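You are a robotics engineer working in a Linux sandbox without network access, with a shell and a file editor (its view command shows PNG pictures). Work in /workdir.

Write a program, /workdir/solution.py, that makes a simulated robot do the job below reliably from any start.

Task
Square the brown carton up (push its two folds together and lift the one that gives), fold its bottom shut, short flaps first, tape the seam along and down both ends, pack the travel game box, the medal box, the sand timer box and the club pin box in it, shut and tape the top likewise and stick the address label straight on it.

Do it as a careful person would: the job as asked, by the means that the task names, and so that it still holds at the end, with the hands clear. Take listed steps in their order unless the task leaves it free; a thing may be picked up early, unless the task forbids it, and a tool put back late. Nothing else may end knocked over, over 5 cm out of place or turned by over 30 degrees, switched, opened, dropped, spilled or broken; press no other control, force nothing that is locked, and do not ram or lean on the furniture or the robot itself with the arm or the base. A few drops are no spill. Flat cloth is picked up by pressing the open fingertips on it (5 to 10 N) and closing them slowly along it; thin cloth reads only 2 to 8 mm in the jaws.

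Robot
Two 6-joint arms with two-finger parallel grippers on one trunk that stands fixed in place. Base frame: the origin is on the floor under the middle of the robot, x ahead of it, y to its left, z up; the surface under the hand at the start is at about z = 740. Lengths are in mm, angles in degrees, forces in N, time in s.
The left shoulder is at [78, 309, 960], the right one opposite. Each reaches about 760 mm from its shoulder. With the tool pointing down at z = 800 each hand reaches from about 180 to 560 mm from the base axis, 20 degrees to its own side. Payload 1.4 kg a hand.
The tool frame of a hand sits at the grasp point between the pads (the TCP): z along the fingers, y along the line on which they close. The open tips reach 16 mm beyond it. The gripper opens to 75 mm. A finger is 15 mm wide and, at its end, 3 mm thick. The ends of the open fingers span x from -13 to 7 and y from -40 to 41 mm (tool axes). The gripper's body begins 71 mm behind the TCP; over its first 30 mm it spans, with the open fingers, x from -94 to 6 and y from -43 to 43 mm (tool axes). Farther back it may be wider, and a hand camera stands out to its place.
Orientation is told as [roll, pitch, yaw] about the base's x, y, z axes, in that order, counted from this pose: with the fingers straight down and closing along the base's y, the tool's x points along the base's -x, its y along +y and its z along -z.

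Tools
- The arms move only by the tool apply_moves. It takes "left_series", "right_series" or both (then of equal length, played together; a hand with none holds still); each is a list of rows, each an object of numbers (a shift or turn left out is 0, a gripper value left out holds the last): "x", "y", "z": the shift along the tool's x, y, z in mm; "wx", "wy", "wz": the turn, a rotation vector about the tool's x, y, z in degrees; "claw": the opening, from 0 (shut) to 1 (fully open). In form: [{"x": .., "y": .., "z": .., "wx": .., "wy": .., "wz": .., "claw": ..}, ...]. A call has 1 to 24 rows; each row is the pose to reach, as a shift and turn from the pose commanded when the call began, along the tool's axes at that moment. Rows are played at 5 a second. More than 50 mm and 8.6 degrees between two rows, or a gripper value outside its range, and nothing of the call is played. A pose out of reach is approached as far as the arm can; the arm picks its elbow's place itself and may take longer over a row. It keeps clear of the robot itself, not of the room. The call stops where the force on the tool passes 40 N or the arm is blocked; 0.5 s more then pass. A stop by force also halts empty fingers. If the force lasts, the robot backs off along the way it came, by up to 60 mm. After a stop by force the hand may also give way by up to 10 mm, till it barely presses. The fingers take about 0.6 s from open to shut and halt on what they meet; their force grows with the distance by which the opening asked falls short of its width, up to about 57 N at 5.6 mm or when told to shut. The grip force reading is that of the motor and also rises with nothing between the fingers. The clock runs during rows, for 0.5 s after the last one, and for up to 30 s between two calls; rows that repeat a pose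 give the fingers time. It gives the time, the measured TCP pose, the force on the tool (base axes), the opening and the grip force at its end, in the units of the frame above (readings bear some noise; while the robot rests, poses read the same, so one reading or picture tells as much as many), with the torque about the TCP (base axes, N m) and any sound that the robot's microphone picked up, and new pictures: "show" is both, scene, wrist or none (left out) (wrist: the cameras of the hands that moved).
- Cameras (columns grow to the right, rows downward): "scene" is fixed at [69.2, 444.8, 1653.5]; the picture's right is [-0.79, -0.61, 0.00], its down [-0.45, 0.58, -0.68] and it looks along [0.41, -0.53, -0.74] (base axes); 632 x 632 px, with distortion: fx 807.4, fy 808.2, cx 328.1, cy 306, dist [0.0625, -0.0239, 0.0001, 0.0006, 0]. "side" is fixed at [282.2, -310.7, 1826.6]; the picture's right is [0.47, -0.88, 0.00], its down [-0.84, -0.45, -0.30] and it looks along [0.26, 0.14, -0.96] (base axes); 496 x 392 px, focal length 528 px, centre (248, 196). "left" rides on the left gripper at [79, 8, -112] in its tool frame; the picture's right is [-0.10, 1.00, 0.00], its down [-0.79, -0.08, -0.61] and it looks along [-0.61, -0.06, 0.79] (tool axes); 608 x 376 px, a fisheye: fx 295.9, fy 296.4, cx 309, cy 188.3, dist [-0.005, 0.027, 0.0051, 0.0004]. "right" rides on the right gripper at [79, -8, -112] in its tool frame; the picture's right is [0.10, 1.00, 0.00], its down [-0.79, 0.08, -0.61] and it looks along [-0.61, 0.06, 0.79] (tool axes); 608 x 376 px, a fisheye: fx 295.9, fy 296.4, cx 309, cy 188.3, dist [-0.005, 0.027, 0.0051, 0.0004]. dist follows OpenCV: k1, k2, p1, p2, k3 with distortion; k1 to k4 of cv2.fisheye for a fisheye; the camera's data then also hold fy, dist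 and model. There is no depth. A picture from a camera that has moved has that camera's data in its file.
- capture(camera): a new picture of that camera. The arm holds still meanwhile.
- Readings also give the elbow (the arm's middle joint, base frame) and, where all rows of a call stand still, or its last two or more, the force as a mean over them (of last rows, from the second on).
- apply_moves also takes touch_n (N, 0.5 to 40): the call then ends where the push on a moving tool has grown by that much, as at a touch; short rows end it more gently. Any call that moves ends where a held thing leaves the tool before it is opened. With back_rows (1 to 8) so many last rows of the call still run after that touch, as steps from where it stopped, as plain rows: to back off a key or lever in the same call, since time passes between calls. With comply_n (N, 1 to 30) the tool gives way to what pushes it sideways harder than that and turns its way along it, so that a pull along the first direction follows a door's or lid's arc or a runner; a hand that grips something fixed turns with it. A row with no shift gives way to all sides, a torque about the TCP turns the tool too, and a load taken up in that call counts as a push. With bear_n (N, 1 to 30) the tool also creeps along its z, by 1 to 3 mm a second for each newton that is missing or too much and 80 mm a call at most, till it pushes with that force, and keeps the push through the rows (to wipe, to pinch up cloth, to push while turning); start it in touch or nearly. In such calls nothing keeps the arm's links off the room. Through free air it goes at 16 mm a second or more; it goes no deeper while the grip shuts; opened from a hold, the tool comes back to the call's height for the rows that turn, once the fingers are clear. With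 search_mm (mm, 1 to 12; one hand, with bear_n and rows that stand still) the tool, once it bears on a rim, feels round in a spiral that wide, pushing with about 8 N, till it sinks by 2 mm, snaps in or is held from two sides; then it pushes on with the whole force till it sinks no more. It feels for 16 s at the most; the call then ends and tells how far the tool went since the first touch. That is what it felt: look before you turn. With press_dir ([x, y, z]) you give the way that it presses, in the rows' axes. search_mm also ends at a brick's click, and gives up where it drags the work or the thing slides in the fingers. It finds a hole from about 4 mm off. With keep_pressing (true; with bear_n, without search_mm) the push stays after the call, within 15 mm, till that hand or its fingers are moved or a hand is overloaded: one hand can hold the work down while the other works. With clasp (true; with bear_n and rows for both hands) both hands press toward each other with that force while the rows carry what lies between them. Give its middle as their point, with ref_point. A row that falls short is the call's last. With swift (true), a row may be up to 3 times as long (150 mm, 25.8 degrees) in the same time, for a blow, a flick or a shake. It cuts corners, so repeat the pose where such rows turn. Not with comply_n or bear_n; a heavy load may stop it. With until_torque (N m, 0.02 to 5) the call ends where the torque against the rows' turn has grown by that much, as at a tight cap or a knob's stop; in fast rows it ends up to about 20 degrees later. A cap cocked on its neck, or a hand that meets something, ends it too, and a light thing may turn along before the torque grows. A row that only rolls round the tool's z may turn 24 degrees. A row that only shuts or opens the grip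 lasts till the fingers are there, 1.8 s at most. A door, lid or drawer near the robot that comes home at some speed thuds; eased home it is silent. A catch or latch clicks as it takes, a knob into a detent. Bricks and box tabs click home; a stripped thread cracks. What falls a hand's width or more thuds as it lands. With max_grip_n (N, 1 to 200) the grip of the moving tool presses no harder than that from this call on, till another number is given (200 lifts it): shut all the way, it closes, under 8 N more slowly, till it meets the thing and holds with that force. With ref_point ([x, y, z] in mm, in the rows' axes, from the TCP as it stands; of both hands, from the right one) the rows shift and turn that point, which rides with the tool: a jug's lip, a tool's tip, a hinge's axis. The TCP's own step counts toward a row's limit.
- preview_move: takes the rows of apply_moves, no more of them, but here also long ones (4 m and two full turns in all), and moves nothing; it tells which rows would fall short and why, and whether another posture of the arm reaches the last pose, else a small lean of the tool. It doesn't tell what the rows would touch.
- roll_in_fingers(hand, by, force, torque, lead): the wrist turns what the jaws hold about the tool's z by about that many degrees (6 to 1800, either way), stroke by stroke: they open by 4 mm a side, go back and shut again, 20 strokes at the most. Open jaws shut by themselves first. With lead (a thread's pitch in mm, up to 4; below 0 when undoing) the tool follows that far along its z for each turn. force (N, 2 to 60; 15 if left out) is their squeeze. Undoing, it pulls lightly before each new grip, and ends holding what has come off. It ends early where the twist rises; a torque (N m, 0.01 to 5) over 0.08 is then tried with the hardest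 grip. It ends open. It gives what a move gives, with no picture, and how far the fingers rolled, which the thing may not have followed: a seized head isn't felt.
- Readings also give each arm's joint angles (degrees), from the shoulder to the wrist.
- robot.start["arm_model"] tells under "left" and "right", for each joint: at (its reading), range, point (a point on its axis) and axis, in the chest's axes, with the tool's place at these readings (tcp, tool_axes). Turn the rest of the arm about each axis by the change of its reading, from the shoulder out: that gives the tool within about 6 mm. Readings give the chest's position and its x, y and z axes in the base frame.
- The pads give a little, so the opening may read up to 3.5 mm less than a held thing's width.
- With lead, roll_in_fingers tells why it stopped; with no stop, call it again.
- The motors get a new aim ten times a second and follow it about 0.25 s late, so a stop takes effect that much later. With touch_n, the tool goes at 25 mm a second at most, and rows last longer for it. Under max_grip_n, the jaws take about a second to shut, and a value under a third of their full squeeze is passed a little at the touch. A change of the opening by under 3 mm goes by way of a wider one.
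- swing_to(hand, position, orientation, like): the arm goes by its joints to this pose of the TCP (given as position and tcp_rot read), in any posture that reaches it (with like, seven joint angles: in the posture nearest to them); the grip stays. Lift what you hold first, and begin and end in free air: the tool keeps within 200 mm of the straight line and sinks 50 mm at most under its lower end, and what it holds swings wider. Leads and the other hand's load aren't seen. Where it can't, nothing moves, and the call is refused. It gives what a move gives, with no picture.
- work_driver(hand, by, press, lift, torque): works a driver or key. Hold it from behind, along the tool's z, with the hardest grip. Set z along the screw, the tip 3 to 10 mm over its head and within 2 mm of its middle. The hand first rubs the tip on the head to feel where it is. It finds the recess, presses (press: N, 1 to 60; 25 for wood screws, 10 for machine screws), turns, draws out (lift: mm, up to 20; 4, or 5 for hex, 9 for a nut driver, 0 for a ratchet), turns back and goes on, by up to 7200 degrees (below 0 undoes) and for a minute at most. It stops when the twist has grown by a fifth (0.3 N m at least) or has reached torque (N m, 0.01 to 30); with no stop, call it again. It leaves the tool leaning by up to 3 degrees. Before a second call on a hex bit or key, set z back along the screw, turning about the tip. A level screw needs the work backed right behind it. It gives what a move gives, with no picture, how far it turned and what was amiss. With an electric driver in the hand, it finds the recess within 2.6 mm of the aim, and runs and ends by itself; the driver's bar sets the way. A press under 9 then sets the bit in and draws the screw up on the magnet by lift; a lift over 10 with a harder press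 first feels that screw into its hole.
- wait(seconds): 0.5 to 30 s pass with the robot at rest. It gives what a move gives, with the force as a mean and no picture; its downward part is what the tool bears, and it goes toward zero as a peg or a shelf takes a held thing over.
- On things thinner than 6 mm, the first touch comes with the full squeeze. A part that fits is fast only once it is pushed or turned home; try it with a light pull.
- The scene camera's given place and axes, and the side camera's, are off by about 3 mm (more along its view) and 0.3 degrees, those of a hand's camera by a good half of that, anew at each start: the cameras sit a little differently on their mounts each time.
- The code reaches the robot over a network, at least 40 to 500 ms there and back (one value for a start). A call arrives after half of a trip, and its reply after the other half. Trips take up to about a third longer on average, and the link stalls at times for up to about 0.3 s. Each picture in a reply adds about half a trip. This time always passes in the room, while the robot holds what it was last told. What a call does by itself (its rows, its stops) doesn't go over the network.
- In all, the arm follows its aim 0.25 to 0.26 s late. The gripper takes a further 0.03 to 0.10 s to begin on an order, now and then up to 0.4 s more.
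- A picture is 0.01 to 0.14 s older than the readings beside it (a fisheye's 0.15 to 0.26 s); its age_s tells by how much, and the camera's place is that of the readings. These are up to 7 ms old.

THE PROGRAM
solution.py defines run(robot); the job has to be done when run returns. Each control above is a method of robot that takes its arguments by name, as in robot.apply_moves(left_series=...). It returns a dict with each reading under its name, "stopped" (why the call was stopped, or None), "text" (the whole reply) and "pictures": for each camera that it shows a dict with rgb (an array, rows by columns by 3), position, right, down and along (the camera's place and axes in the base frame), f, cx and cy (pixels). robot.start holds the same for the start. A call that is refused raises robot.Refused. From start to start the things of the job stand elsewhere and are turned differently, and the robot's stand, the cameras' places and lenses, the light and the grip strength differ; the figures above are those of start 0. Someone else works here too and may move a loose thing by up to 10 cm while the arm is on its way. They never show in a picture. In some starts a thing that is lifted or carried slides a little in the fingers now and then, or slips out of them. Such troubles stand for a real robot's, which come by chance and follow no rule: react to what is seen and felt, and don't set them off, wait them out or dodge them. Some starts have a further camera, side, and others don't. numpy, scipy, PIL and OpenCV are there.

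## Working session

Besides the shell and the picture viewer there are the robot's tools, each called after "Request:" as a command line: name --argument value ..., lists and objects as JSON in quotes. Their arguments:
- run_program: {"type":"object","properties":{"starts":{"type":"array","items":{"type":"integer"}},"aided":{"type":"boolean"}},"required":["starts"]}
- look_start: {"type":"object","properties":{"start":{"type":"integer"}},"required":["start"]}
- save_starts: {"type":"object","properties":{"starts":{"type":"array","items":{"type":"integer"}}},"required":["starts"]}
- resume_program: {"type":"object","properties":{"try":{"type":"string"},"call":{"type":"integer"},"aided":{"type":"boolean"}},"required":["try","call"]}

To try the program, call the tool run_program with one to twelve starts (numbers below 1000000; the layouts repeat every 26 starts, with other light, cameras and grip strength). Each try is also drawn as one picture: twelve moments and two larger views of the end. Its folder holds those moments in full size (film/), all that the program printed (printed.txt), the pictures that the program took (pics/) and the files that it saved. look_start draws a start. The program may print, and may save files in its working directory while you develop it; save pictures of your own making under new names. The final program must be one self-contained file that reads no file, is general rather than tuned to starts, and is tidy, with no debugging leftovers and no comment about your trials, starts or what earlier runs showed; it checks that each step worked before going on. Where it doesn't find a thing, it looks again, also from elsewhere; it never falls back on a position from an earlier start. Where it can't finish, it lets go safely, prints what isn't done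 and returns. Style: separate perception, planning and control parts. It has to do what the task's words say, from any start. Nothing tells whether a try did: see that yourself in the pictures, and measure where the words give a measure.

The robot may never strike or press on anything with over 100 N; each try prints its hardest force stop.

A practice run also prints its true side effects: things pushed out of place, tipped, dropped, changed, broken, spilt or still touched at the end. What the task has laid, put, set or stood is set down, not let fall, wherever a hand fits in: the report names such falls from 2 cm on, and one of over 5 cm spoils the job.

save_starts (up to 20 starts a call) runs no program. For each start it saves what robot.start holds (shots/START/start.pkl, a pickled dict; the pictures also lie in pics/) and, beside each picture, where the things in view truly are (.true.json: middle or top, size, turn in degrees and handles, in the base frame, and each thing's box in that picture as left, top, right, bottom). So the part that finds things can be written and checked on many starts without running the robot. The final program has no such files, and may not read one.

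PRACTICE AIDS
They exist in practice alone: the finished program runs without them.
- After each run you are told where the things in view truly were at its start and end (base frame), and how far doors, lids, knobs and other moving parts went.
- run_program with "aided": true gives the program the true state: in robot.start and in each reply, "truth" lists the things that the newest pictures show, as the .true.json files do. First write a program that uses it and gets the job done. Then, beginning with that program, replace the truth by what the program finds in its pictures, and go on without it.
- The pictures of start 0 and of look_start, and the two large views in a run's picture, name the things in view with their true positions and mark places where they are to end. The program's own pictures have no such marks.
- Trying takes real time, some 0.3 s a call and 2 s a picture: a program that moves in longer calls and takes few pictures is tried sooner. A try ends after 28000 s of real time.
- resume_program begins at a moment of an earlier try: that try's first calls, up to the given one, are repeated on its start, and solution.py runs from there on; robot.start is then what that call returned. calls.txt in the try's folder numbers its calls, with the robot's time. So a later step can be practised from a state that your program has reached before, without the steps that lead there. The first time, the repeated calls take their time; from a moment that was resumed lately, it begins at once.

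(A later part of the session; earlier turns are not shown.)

```bash
cd /workdir; cat p/y_steps.py
```

```text
# =============================================================================
# THE JOB: its steps
# =============================================================================
class Job(Workplace):
    def __init__(self, robot):
        super().__init__(robot)
        self.place = self.spot = None                        # where the carton is worked on, and where it is turned
        self.rolls = self.seams = 0
        self.labelling = None

    def flap(self, wall):
        return self.carton.angles[wall, UPPER]

    def lay_out(self):
        """Choose where to work, clear that part of the table, and bring the flat carton to where it can be squared."""
        fixed = self.boxes(CARTON, *Item.SIZES)
        if self.place is None:
            place = work_place(self.carton, self.things[LABEL], self.table, fixed)
            self.place, self.spot = place, turning_place(place, self.table, fixed)
        for _ in range(5):
            flat, stop = squaring_place(self.carton, self.spot, self.table, fixed)
            #D log("place", *[(c.centre[:2], round(c.yaw)) for c in (self.place, self.spot, flat, stop)])
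            self.clear(track(self.carton, stop)[:-1] + track(stop, flat) + squaring_zones(flat, self.spot)
                       + turning_zones(self.spot) + [work_zone(self.place), shadow(self.place)])
            if apart(flat, self.carton) < 0.1:
                return
            self.slide(stop)
        raise Trouble("the flat carton does not get to its place")

    def slide(self, goal):
        """Draw the carton to a place with two fingertips on its top."""
        arms, plan = self.arms, Slide(self.carton, goal, self.boxes(CARTON))
        self.approach(CARTON, {hand: plan.aim(hand, self.carton).off(plan.above * Z) for hand in HANDS}, dict.fromkeys(HANDS, 0))
        start, end = self.carton, between(self.carton, goal, 1)
        arms.move({hand: [plan.aim(hand, start).off(3 * Z), plan.aim(hand, start)] for hand in HANDS}, step=12, rest=1)
        self.things[CARTON], self.doubts[CARTON] = end, [start, between(start, end, 0.7)]
        count = math.ceil(apart(start, end) / 40)
        for k in range(count + 1):
            here, there = between(start, end, min(k, count - 1) / count), between(start, end, min(k + 1, count) / count)
            arms.servo({hand: plan.aim(hand, there, here) for hand in HANDS}, 10, firm=False)
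        arms.move({hand: [plan.aim(hand, end).off(up * Z) for up in (0, plan.above)] for hand in HANDS}, step=15)
        self.observe(CARTON)

    def drag(self, goal, walls):
        """Draw the standing carton to a place by one of these walls' flaps."""
        arms, plan = self.arms, Dragging(self.carton, goal, walls, self.boxes(CARTON))
        hand = plan.hand
        self.watch(self.carton.centre, [OTHER[hand]], aside=45, span=380)
        self.approach(CARTON, {hand: plan.aim(self.carton, plan.ABOVE)}, {hand: plan.OPENING}, cameras=HANDS)
        start, end = self.carton, between(self.carton, goal, 1)
        beyond = between(start, end, 1.08)
        arms.settle({hand: plan.aim(start, plan.ABOVE - 10)}, within=3)
        arms.move({hand: plan.aim(start)}, step=15)
        arms.grip(hand, 0, 25)
        self.things[CARTON], self.doubts[CARTON] = end, [start]
        arms.move({hand: [plan.aim(between(start, beyond, share), 2) for share in (0, 0.25, 0.5, 0.75, 1)]}, step=12, spin=4)
        arms.servo({hand: plan.aim(beyond)})
        arms.grip(hand, plan.OPENING)
        arms.move({hand: plan.aim(end, plan.ABOVE)}, step=20)
        self.observe(CARTON, {} if self.seams else {"skew": range(74, 107, 8)})

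    def bring(self, goal, within=40.0):
        """Have the squared carton at a place."""
        for _ in range(3):
            if apart(self.carton, goal) < within:
                return
            self.clear([work_zone(goal)])
            upright = [wall for wall in WALLS if not self.carton.lying and abs(self.flap(wall)) < 15]
            if upright:
                self.drag(goal, upright)
            else:
                self.slide(goal)
        raise Trouble("the carton does not get to its place")

    def square(self):
        """Push the folds together, lift the one that gives, and bend the walls past square so that they stay."""
        if self.carton.flat:
            self.lay_out()
        arms, plan = self.arms, Squaring(self.carton, self.boxes(CARTON))
        skew = self.carton.angles["skew"]
        outward = {hand: -SIDE[hand] * self.carton.T[:3, 0] for hand in HANDS}
        self.approach(CARTON, {hand: plan.aim(hand, self.carton, skew).off(14 * outward[hand] + 40 * Z) for hand in HANDS},
                      dict.fromkeys(HANDS, 0))
        carton = self.carton

        def aims(skew, share=1.0, back=(0.0, 0.0), up=0.0):
            shifts = {"left": back[0] * outward["left"], "right": back[1] * outward["right"] + up * Z}
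            planned = {hand: plan.aim(hand, carton, skew, share) for hand in HANDS}
            return {hand: aim._replace(T=shifted(aim.T, shifts[hand])) for hand, aim in planned.items()}

        def through(stages, **options):
            arms.move({hand: [stage[hand] for stage in stages] for hand in HANDS}, **options)

        beside = aims(skew, 0, (10, 16))
        arms.settle({hand: aim.off(8 * Z) for hand, aim in beside.items()}, within=2.5)
        if carton.flat:
            arms.move({hand: touch(apply(aim.T, TIP) * [1, 1, 0] + TABLE * Z, aim.T[:3, :3], -Z, 3) for hand, aim in beside.items()},
                      step=6, rest=2)
            #D log("   rise", [round(arms.point(hand)[2] - TABLE, 1) for hand in HANDS], plan.style)
            arms.feel(HANDS, TABLE)
        through([{hand: aim.off(3 * Z) for hand, aim in stage.items()} for stage in (beside, aims(skew, 0, (0, 16)))], step=6)
        self.doubts[CARTON] = [carton.skewed(60)]
        first = [skew] + [angle for angle in plan.FORCES[0] if skew + 2 < angle <= plan.OPEN]
        for up, share in ((0, 1.0), (-2, 1.1), (1.5, 1.2)):
            arms.move(aims(skew, 0, (0, 16), up), step=8)
            arms.settle({"right": aims(skew, 0, (0, 16), up)["right"]}, within=1)
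            through([aims(skew, 0, (0, -9), up)], step=6, rest=1)
            through([aims(angle, share, up=up) for angle in first[:2]], step=6, rest=3)
            through([aims(angle, share, up=up) for angle in first[1:] or first], step=8)
            #D log("   square", up, *[(arms.miss(h), arms.push(h)) for h in HANDS])
            if arms.miss("right") @ outward["left"] < 10:
                break
            through([aims(angle, 0.5, up=up) for angle in first[::-1]], step=10)
        else:
            raise Trouble("the carton does not open")
        through([aims(angle) for angle in (*plan.FORCES[0], plan.BACKED) if angle > first[-1]], step=9)
        #D log("   backed", *[(arms.miss(h), arms.push(h)) for h in HANDS])
        arms.move({"left": [arms.aim["left"].off(0 * Z), arms.aim["left"].off(70 * outward["left"] + 60 * Z)]}, step=20)
        arms.move({"right": [aims(angle)["right"] for angle in range(plan.BACKED + 5, plan.OVER + 1, 5)]}, step=14)
        #D log("   over", arms.miss("right"), arms.push("right"))
        arms.wait(40)
        arms.move({"right": [aims(angle, 0.5)["right"] for angle in range(plan.OVER, 90, -5)]}, step=14)
        arms.move({"right": [arms.aim["right"].off(shift) for shift in (12 * outward["right"] + 2 * Z, 30 * outward["right"] + 35 * Z)]}, step=8)
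        self.things[CARTON], self.doubts[CARTON] = carton.skewed(88), [carton]
        self.watch(self.carton.centre)
        self.observe(CARTON, {"skew": ANY_SKEW})
        if self.carton.angles["skew"] < 80:
            raise Trouble("the carton does not stay square")

    def roll(self):
        """Clasp the carton, give it a quarter turn, and set it down at the turning place."""
        def planned():
            return Clasping(self.carton, self.spot, self.boxes(CARTON), taped=self.seams > 0)

        try:
            plan = planned()
        except Trouble:
            self.clear(turning_zones(self.spot) + [work_zone(self.place)])
            self.bring(self.spot, within=25)
            plan = planned()
        arms = self.arms
        self.approach(CARTON, {hand: plan.aim(hand, self.carton, back=30) for hand in HANDS}, plan.opening)
        start, path = self.carton, rolling(self.carton, self.spot)
        arms.settle({hand: plan.aim(hand, start, back=8) for hand in HANDS}, within=2.5)
        arms.move({hand: [plan.aim(hand, start, back=-2), plan.aim(hand, start, 1)] for hand in HANDS}, step=5)
        #D log("   clasp", [plan.R[h].T.ravel() for h in HANDS], *[(arms.miss(h), arms.push(h)) for h in HANDS])
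        end = between(start.rolled(), self.spot, 1)
        self.things[CARTON], self.doubts[CARTON] = end, [start, between(start, end, 1)]
        for first, last in ((1, 2), (2, 5), (5, 8), (8, 11), (11, 14)):
            arms.servo({hand: [plan.aim(hand, place, 1, lifted=True) for place in path[first:last]] for hand in HANDS}, 15, 0.5, firm=False)
            #D if last in (2, 8, 14): arms.look("scene"); log("   roll", last, *[arms.miss(h) for h in HANDS], path[last - 1].centre, truth_of(CARTON))
        low = path[-1].changed(T=shifted(path[-1].T, 2 * Z))
        arms.move({hand: [plan.aim(hand, low, 1), plan.aim(hand, low, back=4), plan.aim(hand, low, back=30)] for hand in HANDS}, step=10)
        self.observe(CARTON, {} if self.seams else {"skew": range(58, 125, 8)})
        self.rolls += self.carton.lying != start.lying

    def turn(self, rolls):
        """Roll the carton on until it has made this many quarter turns."""
        for _ in range(3):
            if self.rolls < rolls:
                self.roll()
        if self.rolls < rolls:
            raise Trouble("the carton does not turn over")

    def true_up(self):
        """Clasp the standing carton and shear it past square, so that it springs back square."""
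        arms, plan = self.arms, Folding(self.carton, SHORT, self.boxes(CARTON), floppy=True)
        self.approach(CARTON, plan.clasp(self.carton, back=25), plan.opening, {"skew": ANY_SKEW})
        carton, skew = self.carton, self.carton.angles["skew"]
        over = 90 + 0.8 * (90 - skew - np.clip(90 - skew, -5, 5))
        arms.settle(plan.clasp(carton, back=8), within=2.5)
        for angle, force in ((skew, 0), (skew, 2), ((skew + over) / 2, 2.5), (over, 2.5), (over, 2.5), (90, 2), (90, 0)):
            arms.servo(plan.clasp(carton.sheared(angle), force), firm=False)
        self.things[CARTON], self.doubts[CARTON] = carton.sheared(90), [carton]
        arms.move(plan.clasp(self.carton, back=25), step=12)
        self.observe(CARTON, {"skew": ANY_SKEW})

    def fold(self, walls):
        """Fold two opposite flaps so far that they stay well inward."""
        if min(map(self.flap, walls)) > 35:
            return
        floppy = walls == SHORT and not self.seams
        self.bring(self.spot if floppy else self.place, 40 if floppy else 25)
        for _ in range(3):
            if floppy and abs(self.carton.angles["skew"] - 90) > 5.5:
                self.true_up()
        arms, plan = self.arms, Folding(self.carton, walls, self.boxes(CARTON), floppy)
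        pushers = [hand for hand in (OTHER[plan.fork], plan.fork) if self.flap(plan.wall[hand]) <= 35]
        self.approach(CARTON, plan.aims(pushers[0], self.carton, 0, back=25), plan.opening, flaps(walls))
        for pusher in pushers:
            self.push_flap(plan, pusher, floppy)
        arms.move({hand: arms.aim[hand].off(-15 * self.carton.flap_point(wall, 0, 0)[2] + 25 * Z) for hand, wall in plan.wall.items()}, 15)
        self.watch(lid_point(self.carton, 0, 0))
        self.observe(CARTON, flaps(walls))
        if min(map(self.flap, walls)) <= 35:
            raise Trouble("a flap does not stay folded")

    def push_flap(self, plan, pusher, floppy):
        arms, carton, wall = self.arms, self.carton, plan.wall[pusher]
        start = self.flap(wall)
        arms.bias.update(dict.fromkeys(HANDS, 0 * Z))
        arms.servo(plan.aims(pusher, carton, min(start, 0), back=18), step=15)
        arms.servo(plan.aims(pusher, carton, start, back=4))
        arms.servo(plan.aims(pusher, carton, start + 3, 0.5))
        angle = start + 8
        for _ in range(18):
            if floppy:
                carton = carton.sheared((carton.angles["skew"] + 90) / 2)
            misses = arms.servo(plan.aims(pusher, carton, angle, min(1, 0.5 + (angle - start) / 30)))
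            #D log("   fold", round(angle), *[(misses[h], arms.push(h)) for h in HANDS])
            if angle >= plan.last:
                break
            if misses[pusher] @ carton.flap_point(wall, angle, 0)[2] < 6:
                angle = min(plan.last, angle + (7 if angle < 20 else 11))
        arms.wait(5)
        #D arms.look("scene"); log("      ", truth_of(CARTON))
        back = [plan.aims(pusher, carton, a) for a in np.arange(angle, 19, -10)] + [plan.aims(pusher, carton, 0, back=18)]
        arms.move({hand: [both[hand] for both in back] for hand in HANDS}, step=15, rest=1)
        self.things[CARTON] = carton.folded([wall], 0.58 * angle)

    def crease(self, wall):
        """Pinch a short flap to its wall, so that it stays level."""
        arms, plan = self.arms, Creasing(self.carton, wall, self.boxes(CARTON))
        hand = plan.hand
        self.approach(CARTON, {hand: plan.aim(self.carton, plan.ABOVE, plan.WIDE, 8)}, {hand: plan.WIDE})
        carton = self.carton
        arms.settle({hand: plan.aim(carton, plan.ABOVE - 10, plan.WIDE, 8)})
        for height, force in ((25, 3), (0, 5), (-20, 5), (-plan.DEPTH, 4)):
            arms.servo({hand: plan.aim(carton, height, plan.WIDE, 8 if height >= 0 else 4, force)}, 10, 0.5)
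            #D log("   crease", height, arms.miss(hand), arms.push(hand))
        for opening, force in ((50, 3), (36, 2), (24, 1), (plan.NARROW, 0)):
            arms.move({hand: plan.aim(carton, -plan.DEPTH, opening, 3.5, force)}, rest=1, openings={hand: opening}, max_grip_n=25)
        #D log("   pinch", arms.miss(hand), arms.push(hand), arms.opening(hand)); arms.look("scene"); log("      ", truth_of(CARTON))
        arms.wait(3)
        arms.move({hand: plan.aim(carton, -plan.DEPTH, 40, 6)}, rest=1, openings={hand: 40}, max_grip_n=200)
        arms.move({hand: plan.aim(carton, plan.ABOVE, 40, 8)}, step=15)
        self.things[CARTON] = carton.folded([wall], 92)

    def fold_short_flaps(self):
        self.fold(SHORT)
        for wall in SHORT:
            if self.flap(wall) < 84:
                self.crease(wall)
        self.watch(lid_point(self.carton, 0, 0))
        self.observe(CARTON, flaps(SHORT))
        if min(map(self.flap, SHORT)) < 80:
            raise Trouble("a short flap does not stay down")

    def right_gun(self):
        """If the gun has fallen on an edge or on its back, lay it down as it should lie."""
        for _ in range(4):
            if self.things[GUN].upright:
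                return
            self.carry(GUN, righting(self.things[GUN], self.table, self.boxes(GUN)), spare=FULL_OPENING)
            self.search(GUN)
        raise Trouble("the tape gun does not lie down")

    def ready_gun(self):
        """Have the gun lie so that the right hand can take it for taping."""
        self.right_gun()
        gun = self.things[GUN]
        q = joint_angles("right", shifted(gun.T @ TAPING_GRASP, np.outer((0, 50), Z)))
        if joint_margin(q).min() < 6 or room_of("right", q, working_shape("right", 50), self.boxes(GUN)).min() < 5:
            self.shift(GUN, turning_gun(gun, self.table, self.boxes(GUN), [work_zone(self.place)]))

    def tape(self):
        """Hold the long flaps down, and run the gun up one end, along the seam and down the other end."""
        arms = self.arms
        self.ready_gun()
        self.bring(self.place)
        plan = Holding(self.carton, self.boxes(CARTON))
        self.watch(lid_point(self.carton, 0, 0), ["right"])
        self.approach(CARTON, {"left": plan.across(self.carton, 70)}, {"left": plan.OPENING}, cameras=HANDS)
        carton = self.carton
        arms.settle({"left": plan.across(carton, 62)})
        for up, force in ((45, 1), (30, 4), (15, 6), (4, 8), (0, plan.FORCE)):
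            arms.servo({"left": plan.across(carton, up, force)}, gain=0.5, firm=False)
        #D log("   hold", arms.miss("left"), arms.push("left"))
        self.doubts[CARTON], self.things[CARTON] = [carton], carton.folded(WALLS, 90)
        self.observe(CARTON, flaps(LONG, range(60, 101, 4)))
        if min(map(self.flap, LONG)) < 78:
            raise Trouble("the long flaps do not go down")
        carton = self.things[CARTON] = self.carton.folded(WALLS, 90)
        self.pick(GUN, "right", TAPING_GRASP, Gun.HANDLE_WIDTH)
        self.check_grasp("right")
        whole = self.lay_tape(plan, carton)
        self.watch(lid_point(carton, 0, 0), ["left"], aside=45, span=380)
        self.observe(CARTON, flaps(LONG, range(30, 96, 5)), ("scene", "left"))
        if not whole or min(map(self.flap, LONG)) < 76:
            raise Trouble("the tape does not hold the lid from end to end")
        self.things[CARTON] = self.carton.folded(WALLS, 90)
        self.seams += 1

    def lay_tape(self, plan, carton):
        """Lay one strip, and tell whether it ran on well down the far end before it was cut."""
        arms, wall = self.arms, 4.9

        def roller(*place):
            return roller_aim(carton, self.held["right"].grasp, *place)

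        def stroke(*places, **options):
            arms.sounds = ""
            arms.servo({"right": [roller(*place) for place in places]}, 6, 0.6, firm=False, spin=4, **options)
            #D log("   tape", places[-1], arms.miss("right"), arms.push("right"), arms.miss("left"))
            return arms.sounds

        beside = [(20, 12, 0), (100, 12, 0), (103, 17, 30), (110, 17, 52), (132, 12, 52), (126, -60, 52), (130, -60, 35)]
        gun_arm = whole_arm("right", joint_angles("right", np.array([roller(*place).T for place in beside])), arms.shape("right"))
        plan.plan_aside(carton, self.boxes(CARTON), np.vstack(gun_arm))
        arms.travel("right", roller(-170, -55, 0), self.boxes())
        self.check_grasp("right")
        arms.settle({"right": roller(-145, -55, 0)})
        stroke((-130, -55, 0), (-126, -55, 0, (wall, 0)), rest=2)
        heard = stroke((-126, -30, 0, (wall, 1))) + stroke((-126, -8, 0, (4, 1)), (-126, 5, 0, (0, 1)), (-124, 24, 0, (0, 1)), rest=1)
        if "rip" not in heard:
            raise Trouble("the tape does not take on the carton's end")
        self.check_grasp("right")
        stroke((-100, 24, 0, (1, 0)), (-95, 12.5, 0, (1, 0)), (-95, 12.5, 0, (1, -6)), rest=1)
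        for along in (-60, -20, 20):
            stroke((along, 12.5, 0, (1, -6)))
        held = arms.aim["left"]
        arms.move({"left": [held.off(0 * Z), held.off(14 * Z)]}, step=10)
        arms.travel("left", plan.aside(carton, 25), self.boxes(), 0)
        for along in (60, 100):
            stroke((along, 12.5, 0, (1, -6)))
        arms.servo({"left": plan.aside(carton, 10)})
        arms.move({"left": [plan.aside(carton), plan.aside(carton, 0, plan.FORCE)]}, step=8, rest=1)
        stroke((100, 12.5, 0), (101, 18, 0))
        self.check_grasp("right")
        stroke((104, 18, 52))
        self.check_grasp("right")
        heard = stroke((112, 17, 52), (132, 12, 52), (132, -15, 52), rest=1)
        heard += stroke((126, -15, 52), (126, -15, 52, (-wall, 0))) + stroke((126, -30, 52, (-wall, -1)))
        whole, lean = "snap" not in heard, 50
        heard += stroke((126, -45, 52, (-wall, -1))) + stroke((126, -62, 52, (-wall, -1)))
        while heard.rfind("snap") <= heard.rfind("rip"):
            lean -= 5
            if lean < 10:
                raise Trouble("the tape does not cut")
            heard += stroke((126 + max(0, 37 - lean) * 0.35, -62, lean, (-wall, 0)))
        arms.move({"right": [roller(140, -62, lean), roller(170, -55, lean), roller(170, 50, lean)]}, step=12)
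        held = arms.aim["left"]
        arms.move({"left": [held.off(0 * Z), held.off(20 * Z)]}, step=12)
        return whole

    def put_gun_down(self):
        if "right" in self.held:
            self.withdraw("left")
            self.put_back("right")
        self.right_gun()

    def pack(self, name):
        """Put an item in its slot, by way of other places on the table if no hand can do it at once."""
        self.bring(self.place)
        for _ in range(4):
            item = self.things[name]
            inside = np.all(np.abs(apply(inv(self.carton.T), item.centre)[:2]) < [LENGTH / 2, WIDTH / 2])
            try:
                transfer, final = packing(item, self.carton, self.packed, self.table, self.boxes(name, CARTON))
            except Trouble:
                if not inside or name in self.lost:
                    raise
                break
            #D log("   packing", transfer.hand, final, round(transfer.cost), transfer.path[-1][:3, 3])
            if not final:
                self.shift(name, transfer)
                continue
            self.carry(name, transfer, spare=8, into=CARTON)
            if self.observe(name, cameras=("scene", "side", transfer.hand)) < 60:
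                break
        else:
            raise Trouble(f"the {name} does not get into its slot")
        self.packed[name] = self.things.pop(name)

    def return_gun(self):
        home = self.homes[GUN]
        for _ in range(4):
            self.right_gun()
            gun = self.things[GUN]
            if distance(gun.T, home.T) < 36 and angle_between(gun.T, home.T) < 23:
                return
            self.shift(GUN, homing(gun, home, self.boxes(GUN)))
        raise Trouble("the tape gun does not get back to its place")

    def take_label(self):
        """Take the label from the feeder by its free end."""
        self.bring(self.place)
        arms, plan = self.arms, Labelling(self.things[LABEL], self.carton, self.boxes(LABEL, CARTON))
        self.watch(self.things[LABEL].centre, ["right"])
        self.approach(LABEL, {"left": plan.take(self.things[LABEL].T, 45)}, {"left": plan.OPENING}, cameras=HANDS)
        label = self.things[LABEL]
        arms.settle({"left": plan.take(label.T, 28)})
        arms.move({"left": plan.take(label.T)}, step=8, rest=2)
        arms.grip("left", 0)
        arms.move({"left": [plan.take(shifted(label.T, up * Z), back) for up, back in ((20, 4), (45, 24), (75, 35))]}, step=6)
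        grasp = inv(label.T) @ plan.take(label.T).T
        in_hand, views = label.changed(T=arms.tool("left") @ inv(plan.straight_grasp)), arms.look("scene", "right")
        #D log("   label in hand", shows_label(in_hand, views), shows_label(label, views), truth_of(LABEL))
        if shows_label(label, views) > max(0.5, shows_label(in_hand, views)):
            self.lost.add(LABEL)
            raise Trouble("the label is still on the feeder")
        self.labelling, self.held["left"] = plan, Held(LABEL, grasp, 0.0)
        arms.load["left"] = Load(placed(inv(grasp), body(label) + [0, 0, -8, 0]))

    def lay_label(self):
        """Lay the label's far end on the lid, press it there, and let go of the free end."""
        arms, plan = self.arms, self.labelling
        self.approach(CARTON, {"right": plan.press(self.carton, 30, 0, 55), "left": plan.lay(self.carton, 70)}, dict.fromkeys(HANDS, 0))
        carton = self.carton
        arms.settle({"left": plan.lay(carton, 48, -6), "right": plan.press(carton, 30, 0, 55)})
        arms.move({"left": [plan.lay(carton, 33, -6), plan.lay(carton, 8)]}, step=6, rest=1)
        self.dab(plan, carton, 30, 0, lift=False)
        arms.grip("left", 9)
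        arms.load["left"] = Load()
        del self.held["left"]

    def press_label(self):
        """Dab the label down all over, and see that it lies straight on the lid."""
        arms, plan, carton = self.arms, self.labelling, self.carton
        if arms.aim["right"].force.any():
            arms.move({"left": plan.lay(carton, 10, 35)}, step=5)
            arms.move({"left": plan.lay(carton, 60, 80)}, step=15)
            arms.move({"right": [plan.press(carton, 30, 0), plan.press(carton, 30, 0, 12)]}, step=8)
        else:
            self.place_hands({"right": plan.press(carton, 30, 0, 30)}, {"right": 0})
        for along, across in ((12, 0), (-12, 0), (-36, 0), (-36, 18), (-36, -18), (38, -18), (38, 18)):
            self.dab(plan, carton, along, across)
        self.watch(lid_point(carton, 0, 0), ["right"])
        self.observe(CARTON, cameras=("scene", "right"))
        label = locate([Label(shifted(plan.goal(self.carton), 0.5 * Z))], arms.look("scene", "right"))
        #D log("   label", label and (label.centre, label.yaw), truth_of(LABEL), plan.goal(carton)[:3, 3], carton.yaw)
        if label is None or abs(wrap(label.yaw - self.carton.yaw, 180)) > 10:
            raise Trouble("the label does not lie straight on the lid")

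    def dab(self, plan, carton, along, across, lift=True):
        way = [(12, 0), (0, 0), (0, 5), (0, 5), (0, 5), (0, 0), (12, 0)]
        self.arms.move({"right": [plan.press(carton, along, across, *stage) for stage in way[:None if lift else 5]]}, step=10)

    def finish(self):
        for hand in HANDS:
            self.withdraw(hand)

    def recover(self):
        """After a trouble: back off, put down what is held, and look at things anew."""
        for hand in list(self.held):
            with contextlib.suppress(Trouble):
                self.check_held(hand)
        self.back_off()
        for hand in [hand for hand, held in self.held.items() if held.name != LABEL]:
            with contextlib.suppress(Trouble):
                self.put_back(hand)
        if self.things:
            unsure = {} if self.seams else {"skew": ANY_SKEW}
            self.search(CARTON, {**unsure, **({} if self.carton.lying or self.seams == 2 else flaps(WALLS))})
            for name in self.lost & set(self.things):
                self.search(name)

    def attempt(self, step):
        """Do a step, starting afresh from what is seen each time that it fails."""
        for _ in range(5):
            try:
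                return step()
            except (Trouble, ValueError):
                #D log("TROUBLE", " > ".join(f"{f.name}:{f.lineno}" for f in traceback.extract_tb(sys.exc_info()[2])[1:]), sys.exc_info()[1]); Spy.troubles += 1; assert Spy.troubles <= RETRY
                with contextlib.suppress(Trouble, ValueError):
                    self.recover()
        return step()

    def let_go(self):
        """Put down what is held and take the hands clear, as far as that can be done."""
        with contextlib.suppress(Trouble, ValueError):
            self.back_off()
        for hand, action in itertools.product(HANDS, (self.put_back, self.withdraw)):
            with contextlib.suppress(Trouble, ValueError):
                if hand in self.held or action == self.withdraw:
                    action(hand)

    def steps(self):
        def shut(end):
            return [(f"fold the short flaps of the {end}", self.fold_short_flaps),
                    (f"fold the long flaps of the {end}", lambda: self.fold(LONG)), (f"tape the {end}", self.tape),
                    ("put the tape gun down", self.put_gun_down)]

        return [("find the things", self.survey), ("square the carton up", self.square),
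                ("stand it bottom up", lambda: self.turn(1)), *shut("bottom"), ("turn it over", lambda: self.turn(3)),
                *[(f"pack the {name}", lambda name=name: self.pack(name)) for name in Item.SIZES], *shut("top"),
                ("put the tape gun back", self.return_gun), ("take the label", self.take_label),
                ("lay the label on the lid", self.lay_label), ("press the label on", self.press_label),
                ("take the hands clear", self.finish)]


def run(robot):
    job = Job(robot)
    steps = job.steps()
    for done, (name, step) in enumerate(steps):
        try:
            job.attempt(step)
        except (Trouble, ValueError) as trouble:
            job.let_go()
            print(f"Could not {name}: {trouble}. Not done: {'; '.join(left for left, _ in steps[done:])}.")
            return
    print("The carton is packed, taped and labelled.")
```

```bash
cd /workdir; cat p/m_control.py p/x_job.py
```

```text
# =============================================================================
# CONTROL
# =============================================================================
STIFFNESS = np.radians(vec(80, 80, 80, 10, 10, 10) * 1000)      # N mm for each degree that a joint gives
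FRICTION_LAG = vec(0.11, 0.36, 0.26, 0.28, 0.2, 0.18)           # degrees by which a joint stays behind
NOTHING = np.zeros((0, 4))

Load = namedtuple("Load", "balls weight centre", defaults=[NOTHING, 0.0, np.zeros(3)])     # in the tool frame


class Stopped(Trouble):
    """The robot ended a move early."""


class Arms:
    """Moves the soft arms. Aims are true poses; commands allow for joint errors, friction, load and wanted force."""

    def __init__(self, robot, calibration):
        self.robot, self.calibration = robot, calibration
        self.reading, self.cameras = robot.start, list(robot.start["pictures"])
        self.sounds = ""
        self.load = {hand: Load() for hand in HANDS}
        self.command, self.aim, self.lead, self.bias = {}, {}, {}, {}
        self.adrift = set()                                     # hands whose commanded pose is only roughly known
        for hand in HANDS:
            self.restart(hand)

    def measured(self, hand):
        roll_pitch_yaw = Rotation.from_euler("xyz", self.reading[hand + "_tcp_rot"], degrees=True)
        return pose(self.reading[hand + "_position"], roll_pitch_yaw.as_matrix() @ FINGERS_DOWN)

    def restart(self, hand):
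        """Take the measured pose as the commanded one, as the robot does after a stop."""
        self.command[hand], self.aim[hand] = self.measured(hand), Aim(self.tool(hand))
        self.lead[hand], self.bias[hand] = np.zeros(6), np.zeros(3)

    def anchor(self, hand):
        """With the hand at rest in free air, tell its commanded pose from its readings, if that is in doubt."""
        if hand in self.adrift:
            load, q = self.load[hand], self.readings(hand)
            sag = Posture(hand, q).levers(load.centre)[:, 2] * load.weight / STIFFNESS
            self.command[hand] = self.measured(hand) @ inv(Posture(hand, q).tool) @ Posture(hand, q + sag + self.lead[hand]).tool
            self.aim[hand], self.bias[hand] = Aim(self.tool(hand)), np.zeros(3)

    def let_up(self):
        """Stop pressing: aim both hands at where they are."""
        for hand in HANDS:
            self.aim[hand], self.bias[hand] = Aim(self.tool(hand)), np.zeros(3)
        self.play({hand: [self.aim[hand]] * 2 for hand in HANDS})

    def readings(self, hand):
        return np.delete(self.reading[hand + "_joint angles"], 2)

    def joints(self, hand):
        return self.readings(hand) + self.calibration.joints(hand, self.readings(hand))

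    def tool(self, hand):
        return Posture(hand, self.joints(hand)).tool

    def opening(self, hand):
        return max(0.0, self.reading[hand + "_width"])

    def shape(self, hand, opening=None):
        return np.vstack([hand_balls(hand, self.opening(hand) if opening is None else opening), self.load[hand].balls])

    def balls(self, hand):
        return whole_arm(hand, self.joints(hand), self.shape(hand))

    def point(self, hand):
        """Where the working point of a hand is."""
        return apply(self.tool(hand), self.aim[hand].point)

    def miss(self, hand):
        """From the working point to where it should be."""
        return apply(self.aim[hand].T, self.aim[hand].point) - self.point(hand)

    def push(self, hand):
        """The force that a hand puts on the world at its working point, from how far its joints have given."""
        posture, load = Posture(hand, self.joints(hand)), self.load[hand]
        torque = (joint_angles(hand, self.command[hand]) - self.lead[hand] - self.readings(hand)) * STIFFNESS
        torque = np.nan_to_num(torque) - posture.levers(load.centre)[:, 2] * load.weight
        trust = 1 / (FRICTION_LAG * STIFFNESS)
        return np.linalg.lstsq(posture.levers(self.aim[hand].point) * trust[:, None], torque * trust, rcond=None)[0]

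    def commands(self, hand, aims):
        """The poses to command for a series of aims."""
        load = self.load[hand]
        q = joint_angles(hand, np.array([shifted(aim.T, self.bias[hand]) for aim in aims]))
        if np.any(joint_margin(q) < -4):
            raise Trouble(f"a pose is out of the {hand} arm's reach")
        before = joint_angles(hand, self.aim[hand].T)
        result = []
        for aim, angles in zip(aims, q):
            posture = Posture(hand, angles)
            torque = posture.levers(aim.point) @ aim.force + posture.levers(load.centre)[:, 2] * load.weight
            moved = np.nan_to_num(joint_angles(hand, aim.T) - before)
            self.lead[hand] = np.clip(self.lead[hand] + 0.7 * moved, -FRICTION_LAG, FRICTION_LAG)
            before = before + moved
            result.append(angles - self.calibration.joints(hand, angles) + torque / STIFFNESS + self.lead[hand])
        return list(Posture(hand, np.clip(result, JOINT_LOW + 1, JOINT_HIGH - 1)).tool)

    def play(self, paths, openings=None, **options):
        """Play one series of aims for each hand, together, one aim a row."""
        count = max(len(path) for path in paths.values())
        wanted = {hand: [self.command[hand]] + self.commands(hand, path + path[-1:] * (count - len(path)))
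                  for hand, path in paths.items()}
        rows = {hand: [] for hand in paths}
        for i in range(count):
            parts = max(math.ceil(max(distance(*w[i:i + 2]) / 49, angle_between(*w[i:i + 2]) / 8.4, 1)) for w in wanted.values())
            for hand, w in wanted.items():
                rows[hand] += [blend(w[i], w[i + 1], (k + 1) / parts) for k in range(parts)]
        for first in range(0, len(next(iter(rows.values()))), 24):
            self.send({hand: series[first:first + 24] for hand, series in rows.items()}, openings or {}, options)
        self.aim.update({hand: path[-1] for hand, path in paths.items()})

    def send(self, poses, openings, options):
        arguments = {}
        for hand, series in poses.items():
            steps = inv(self.command[hand]) @ np.array(series)
            claw = {"claw": float(np.clip(openings[hand] / FULL_OPENING, 0, 1))} if hand in openings else {}
            arguments[hand + "_series"] = [dict(zip(("x", "y", "z", "wx", "wy", "wz"), row), **claw)
                                           for row in np.hstack([steps[:, :3, 3], rotation_vector(steps)]).tolist()]
        try:
            self.take(self.robot.apply_moves(**arguments, **options))
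        except self.robot.Refused as refusal:
            raise Trouble(f"a move was refused: {refusal}") from refusal
        self.command.update({hand: series[-1] for hand, series in poses.items()})
        stopped, text = self.reading["stopped"], self.reading["text"]
        if stopped or "out of reach" in text:
            hands = [hand for hand in HANDS if stopped or f"{hand} hand out of reach" in text] or poses
            self.adrift.update(hands)
            shortfalls = re.findall(r"short by ([\d.]+) mm and ([\d.]+) degrees", text)
            if stopped or any(float(mm) + 3 * float(degrees) > 25 for mm, degrees in shortfalls):
                for hand in hands:
                    self.restart(hand)
                raise Stopped(stopped or "a row was out of reach")

    def take(self, reply):
        self.reading = reply
        self.sounds += " ".join(line for line in reply["text"].splitlines() if "heard" in line)

    def move(self, goals, step=40.0, spin=7.5, rest=0, openings=None, **options):
        """Move hands in straight lines through their aims, by at most step mm and spin degrees a row."""
        goals = {hand: aims if isinstance(aims, list) else [aims] for hand, aims in goals.items()}
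        paths = {hand: [self.aim[hand]] for hand in goals}
        for k in range(max(len(aims) for aims in goals.values())):
            legs = {hand: (paths[hand][-1], aims[min(k, len(aims) - 1)]) for hand, aims in goals.items()}
            count = max(math.ceil(max(distance(a.T, b.T) / step, angle_between(a.T, b.T) / spin,
                                      norm(a.force - b.force) * 3 / step, 1)) for a, b in legs.values())
            for hand, (a, b) in legs.items():
                paths[hand] += [a.toward(b, (i + 1) / count) for i in range(count)]
        rows = {hand: path[1:] + path[-1:] * rest for hand, path in paths.items()}
        for tries_left in range(3, -1, -1):
            try:
                return self.play(rows, openings, **options)
            except Stopped as stop:                             # a flap that gets away from the fingers is no loss
                if "held thing" not in str(stop) or any(self.load[hand].weight for hand in HANDS) or not tries_left:
                    raise
                rows = {hand: path[-1:] * 2 for hand, path in paths.items()}

    def servo(self, goals, step=8.0, gain=0.7, firm=True, **options):
        """Move, then add part of each hand's miss to its later commands; unless firm, not along its force."""
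        self.move(goals, step, **options)
        misses = {hand: self.miss(hand) for hand in goals}
        for hand, miss in misses.items():
            along = 0 * X if firm else unit(self.aim[hand].force)
            self.bias[hand] = np.clip(self.bias[hand] + gain * (miss - along * (miss @ along)), -25, 25)
        return misses

    def settle(self, goals, step=20.0, within=1.5, **options):
        """Move in free air until the hands are truly at their aims."""
        for _ in range(4):
            if max(norm(miss) for miss in self.servo(goals, step, **options).values()) < within:
                return
            goals = {hand: self.aim[hand] for hand in goals}

    def travel(self, hand, aim, boxes, opening=None):
        """Take a hand to an aim by any free way. The fingers go to the opening at the start."""
        self.anchor(hand)
        goal = joint_angles(hand, aim.T)
        if joint_margin(goal) < 0:
            raise Trouble(f"a place is out of the {hand} arm's reach")
        shape = self.shape(hand) if opening is None else np.vstack([self.shape(hand), hand_balls(hand, opening)])
        corners = route(hand, self.joints(hand), goal, shape, boxes, self.balls(OTHER[hand]))
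        path = []
        for a, b in zip(corners, corners[1:]):
            T = Posture(hand, np.linspace(a, b, 21)).tool
            count = math.ceil(20 * max((distance(T[:-1], T[1:]) / 44).max(), (angle_between(T[:-1], T[1:]) / 7.6).max(), 0.05))
            path += [Aim(T, point=aim.point) for T in Posture(hand, np.linspace(a, b, count + 1)[1:]).tool]
        self.bias[hand] = np.zeros(3)
        self.play({hand: path + path[-1:]}, None if opening is None else {hand: opening})
        if hand in self.adrift:
            self.anchor(hand)
            self.adrift.remove(hand)
            self.move({hand: path[-1]}, rest=1)

    def feel(self, hands, height):
        """Learn from hands whose working points rest on a surface at this height."""
        for hand in hands:
            self.calibration.touched(hand, self.readings(hand), self.aim[hand].point, height)

    def grip(self, hand, opening, force=200):
        self.play({hand: [self.aim[hand]] * 3}, {hand: opening}, max_grip_n=force)

    def wait(self, seconds):
        for part in np.diff(np.append(np.arange(0, seconds, 30), seconds)):
            self.take(self.robot.wait(seconds=float(part)))

    def look(self, *cameras, bare=False):
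        """New views from those of the cameras that are there; unless bare, what the hands hold is masked."""
        joints = {hand: self.readings(hand) for hand in HANDS}
        shapes = {hand: (self.opening(hand), NOTHING if bare else self.load[hand].balls) for hand in HANDS}
        return [View(camera, self.robot.capture(camera=camera)["pictures"][camera], joints, shapes, self.calibration)
                for camera in cameras if camera in self.cameras]


# =============================================================================
# THE JOB: looking, picking and placing
# =============================================================================
# Joint angles from which the hands' cameras see the table from many sides. The first of each is its rest.
SURVEY = {
    "left": np.array([[8, -31, 126, 65, 80, -25], [-24, -39, 147, 69, 35, 62], [34, 51, 57, 43, 50, 74],
                      [42, -2, 134, 10, 113, -39], [45, -36, 145, 41, 103, 64]], float),
    "right": np.array([[7, -28, 125, 59, 88, 19], [-4, -22, 131, 42, 55, -25], [-1, -26, 130, 54, 57, 47],
                       [-1, 33, 79, 55, 108, -1], [80, -16, 141, 54, 142, -83]], float)}
UNSEEN = [TRUNK, Box(pose([0, 0, TABLE]), vec(2000, 2000, 100)), Box(pose([1150, 0, TABLE]), vec(500, 2000, 300))]
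ANY_SKEW, ANY_FLAP = range(10, 131, 8), range(-20, 101, 5)
Held = namedtuple("Held", "name grasp width")


def flaps(walls, values=ANY_FLAP):
    return {(wall, UPPER): values for wall in walls}


class Workplace:
    """Keeps track of the things on the table and in the hands."""

    def __init__(self, robot):
        self.calibration = Calibration()
        self.arms = Arms(robot, self.calibration)
        self.table = Table(0.0, None, UNSEEN)
        self.things, self.packed, self.held = {}, {}, {}
        self.doubts = {}                                        # for a thing: other states that it may be in
        self.lost = set()                                       # things that are to be searched for
        self.homes = {}                                         # things as they lay when they were first taken

    @property
    def carton(self):
        return self.things[CARTON]

    def screens(self, *without):
        """The boxes of what stands on the table."""
        without += tuple(held.name for held in self.held.values() if held.name != LABEL)
        return [box for name, thing in self.things.items() if name not in without for box in thing.obstacles()]

    def boxes(self, *without):
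        return [TRUNK, TABLE_TOP] + self.table.walls + self.screens(*without)

    def look_around(self, offset):
        """Views of the table from many sides, with the arms' joints off their usual angles by this much."""
        def visit(hand, q):
            self.arms.travel(hand, Aim(Posture(hand, q).tool), UNSEEN, opening=0)

        for hand in HANDS:
            visit(hand, SURVEY[hand][0] + offset)
        views = self.arms.look("scene", "side", *HANDS)
        for hand in HANDS:
            for q in SURVEY[hand][1:]:
                visit(hand, q + offset)
                views += self.arms.look(hand)
            visit(hand, SURVEY[hand][0])
        return views

    def survey(self):
        """Learn the arms' and cameras' errors, and find everything."""
        for offset in (0, 8, -8):
            views = self.look_around(offset * vec(1, 0, 0, 0, 1, 3))
            things = {CARTON: calibrate(views)}
            for names in ((GUN, LABEL), Item.SIZES) if things[CARTON] else ():
                screens = [box for thing in things.values() if thing for box in thing.obstacles()] * (GUN in things)
                things.update({name: find(name, views, screens) for name in names})
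            #D for name, thing in things.items(): log(name, thing and (thing.centre, round(thing.yaw, 1)))
            if all(things.values()):
                break
        else:
            raise Trouble("not to be seen: " + ", ".join(name for name, thing in things.items() if not thing))
        self.things = dict(zip(things, learn_from(list(things.values()), [thing.spread() for thing in things.values()], views)))
        self.table = find_table(views, self.screens())
        #D log("edge", self.table.edge, "walls", [int(w.T[0, 3] - 155) for w in self.table.walls], self.calibration.of("left")[:12], self.calibration.of("right")[:12])

    def watch(self, target, hands=HANDS, aside=30.0, span=330.0):
        """Take those of the hands that are empty to where their cameras see a place."""
        for hand in (hand for hand in hands if hand not in self.held):
            way = mix(level(heading(target - ARM_BASE[hand]) - SIDE[hand] * aside), -Z, 50)
            aim = viewpoint(hand, target, way, span, self.arms.joints(hand), self.boxes(), self.arms.balls(OTHER[hand]))
            self.place_hands({hand: aim}, {hand: FULL_OPENING})

    def withdraw(self, hand):
        """Take a hand back to its own side."""
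        self.arms.travel(hand, Aim(Posture(hand, PARKED).tool), self.boxes())

    def observe(self, name, loose=None, cameras=("scene", *HANDS)):
        """Find a thing anew, and tell how far it is from where it was expected."""
        known, views, screens = self.things[name], self.arms.look(*cameras), self.screens(name)
        found = locate([known, *self.doubts.get(name, [])], views, screens, loose)
        #D log("   truth", truth_of(name))
        if found is None:
            self.lost.add(name)
            raise Trouble(f"the {name} is not where it was")
        self.lost.discard(name)
        if not any(self.arms.aim[hand].force.any() for hand in HANDS):
            found, = learn_from([found], [found.spread(loose or ())], views, screens)
            #D log(f"   learnt {found.centre} {found.yaw:.1f} {support(found, views, screens)[0]:.2f}", [round(found.angles[k]) for k in loose or ()])
        self.things[name], self.doubts[name] = found, []
        return distance(found.T, known.T) + 2 * abs(wrap(found.yaw - known.yaw))

    def search(self, name, loose=None):
        """Look for a thing from several sides: for the carton near where it was, for others all over the table."""
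        floors = [TABLE, TABLE + 2 * BOARD, *[item.centre[2] + item.rise for item in self.packed.values()]]
        cameras, views = ("scene", "side", *HANDS), []
        for aside, span in ((30, 360), (-5, 420), (60, 420)):
            for hand in HANDS:
                with contextlib.suppress(Trouble):
                    self.watch(self.things[name].centre, [hand], aside, span)
            with contextlib.suppress(Trouble):
                if name == CARTON:
                    return self.observe(name, loose, cameras)
                views += self.arms.look(*cameras)
                found = find(name, views, self.screens(name), floors)
                #D log("   search", found and (found.centre, found.yaw, found.rest[2, :3], getattr(found, "size", "")), truth_of(name))
                if found:
                    self.things[name] = found
                    return self.lost.discard(name)
        raise Trouble(f"the {name} is not to be seen")

    def back_off(self):
        """Stop pressing, and draw each hand back the way that leaves it the most room."""
        arms = self.arms
        arms.let_up()
        for hand in HANDS:
            T = arms.tool(hand)
            ways = unit(np.array([mix(-T[:3, 2], Z, share) for share in vec(0, 30, 60, 90)]))
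            goals = shifted(T, 35 * ways)
            q = joint_angles(hand, goals)
            goals, q = goals[joint_margin(q) > 1], q[joint_margin(q) > 1]
            if len(q):
                room = room_of(hand, q, arms.shape(hand), self.boxes(), arms.balls(OTHER[hand]))
                with contextlib.suppress(Stopped):
                    arms.move({hand: Aim(goals[room.argmax()])}, step=12, rest=1)

    def place_hands(self, aims, openings):
        """Take hands to their aims, each when the other is out of its way."""
        def blocked(hand):
            arm = whole_arm(hand, joint_angles(hand, aims[hand].T), self.arms.shape(hand, openings[hand]))
            return room_to_balls(arm, self.arms.balls(OTHER[hand])) < (15 if len(aims) > 1 else 50)

        def make_way(hand):
            if not self.arms.aim[OTHER[hand]].force.any():
                self.withdraw(OTHER[hand])

        order = sorted(aims, key=blocked)
        if blocked(order[0]):
            make_way(order[0])
        try:
            for hand in order:
                self.arms.travel(hand, aims[hand], self.boxes(), openings[hand])
        except NoWay:
            make_way(hand)
            for hand in sorted(aims, key=lambda other: other != hand):
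                self.arms.travel(hand, aims[hand], self.boxes(), openings[hand])

    def approach(self, name, aims, openings, loose=None, cameras=None):
        """Take hands to their aims near a thing, and make sure that it is still there."""
        self.place_hands(aims, openings)
        if self.observe(name, loose, ("scene", *(cameras or aims))) > 25:
            raise Trouble(f"the {name} has moved")

    def pick(self, name, hand, grasp, width, seize=None):
        arms, seize = self.arms, grasp if seize is None else seize
        turned_by = angle_between(grasp, seize)
        opening = min(FULL_OPENING, width + 26 + turned_by / 2)
        self.approach(name, {hand: Aim(shifted(self.things[name].T @ seize, 50 * Z))}, {hand: opening})
        self.homes.setdefault(name, self.things[name])
        aim = Aim(self.things[name].T @ seize)
        arms.settle({hand: aim.off(36 * Z)})
        arms.move({hand: aim}, step=12, rest=1)
        #D log("   pick miss", arms.miss(hand))
        if arms.miss(hand)[2] < -7:
            raise Trouble(f"the fingers do not get round the {name}")
        arms.grip(hand, 0, 200 if name == GUN else 30)
        #D log("   width", arms.opening(hand), width)
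        if not -6 < arms.opening(hand) - width < 4 + turned_by / 2:
            arms.grip(hand, opening)
            raise Trouble(f"the {name} is not between the fingers")
        self.hold(hand, Held(name, grasp, width))
        arms.move({hand: aim.off(50 * Z)}, step=15)

    def hold(self, hand, held):
        thing, into_tool = self.things[held.name], inv(held.grasp)
        self.held[hand] = held
        self.arms.load[hand] = Load(placed(into_tool, body(thing)), thing.WEIGHT, apply(into_tool, thing.MASS_CENTRE))

    def check_held(self, hand):
        if self.arms.opening(hand) < self.held[hand].width - 8:
            name, grasp, _ = self.held.pop(hand)
            thing, way = self.things[name], (self.arms.tool(hand) @ inv(grasp))[:3, 3] - self.things[name].centre
            self.things[name], self.arms.load[hand] = thing.changed(T=shifted(thing.T, way * [1, 1, 0])), Load()
            self.lost.add(name)
            raise Trouble(f"the {name} has slipped out")

    def check_grasp(self, hand):
        """See how the held thing sits in the fingers now."""
        self.check_held(hand)
        arms, held = self.arms, self.held[hand]
        thing = self.things[held.name].changed(T=arms.tool(hand) @ inv(held.grasp))
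        thing = locate_held(thing, arms.tool(hand), arms.look(hand, bare=True))
        #D log("   truth", truth_of(held.name), "seen", thing and (thing.centre, inv(held.grasp) @ inv(thing.T) @ arms.tool(hand) @ vec(0, 0, 0, 1), rotation_vector(inv(held.grasp) @ inv(thing.T) @ arms.tool(hand))))
        self.hold(hand, held._replace(grasp=inv(thing.T) @ arms.tool(hand)))

    def put(self, hand, path, spare=20.0, into=None):
        """Take the held thing down a path of poses, let it go, and go back the same way. The path may lead into a thing."""
        arms, name = self.arms, self.held[hand].name
        above = {hand: Aim(path[0] @ self.held[hand].grasp)}
        if into:
            path = inv(self.things[into].T) @ path
            self.approach(into, above, {hand: None}, cameras=HANDS)
            path = self.things[into].T @ path
        else:
            self.place_hands(above, {hand: None})
        self.check_grasp(hand)
        aims = [Aim(T @ self.held[hand].grasp) for T in path]
        arms.settle({hand: aims[0]})
        for aim in aims[1:-1]:
            arms.servo({hand: aim}, step=15)
        arms.move({hand: aims[-1].pressing(-(2.5 + arms.load[hand].weight) * Z)}, step=10, rest=1)
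        self.check_held(hand)
        #D log("   put miss", arms.miss(hand))
        self.things[name] = self.things[name].changed(T=path[-1])
        arms.load[hand] = Load()
        arms.move({hand: aims[-1]})
        arms.grip(hand, min(FULL_OPENING, self.held.pop(hand).width + spare))
        arms.move({hand: aims[-2::-1]}, step=15)

    def carry(self, name, transfer, **options):
        self.pick(name, transfer.hand, transfer.grasp, transfer.width, transfer.seize)
        self.put(transfer.hand, transfer.path, **options)

    def shift(self, name, transfer):
        self.carry(name, transfer)
        try:
            self.observe(name, cameras=("scene", transfer.hand))
        except Trouble:
            self.search(name)

    def put_back(self, hand):
        """Put the held thing down where it was taken."""
        T = self.things[self.held[hand].name].T
        self.put(hand, np.array([shifted(T, 45 * Z), T]))

    def clear(self, zones):
        """Take the items out of some zones."""
        for name in [*Item.SIZES] * 3:
            item = self.things.get(name)
            if item and room_to_boxes(placed(item.T, body(item)), zones) < 0:
                self.shift(name, parking(item, self.table, self.boxes(name), zones))
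```

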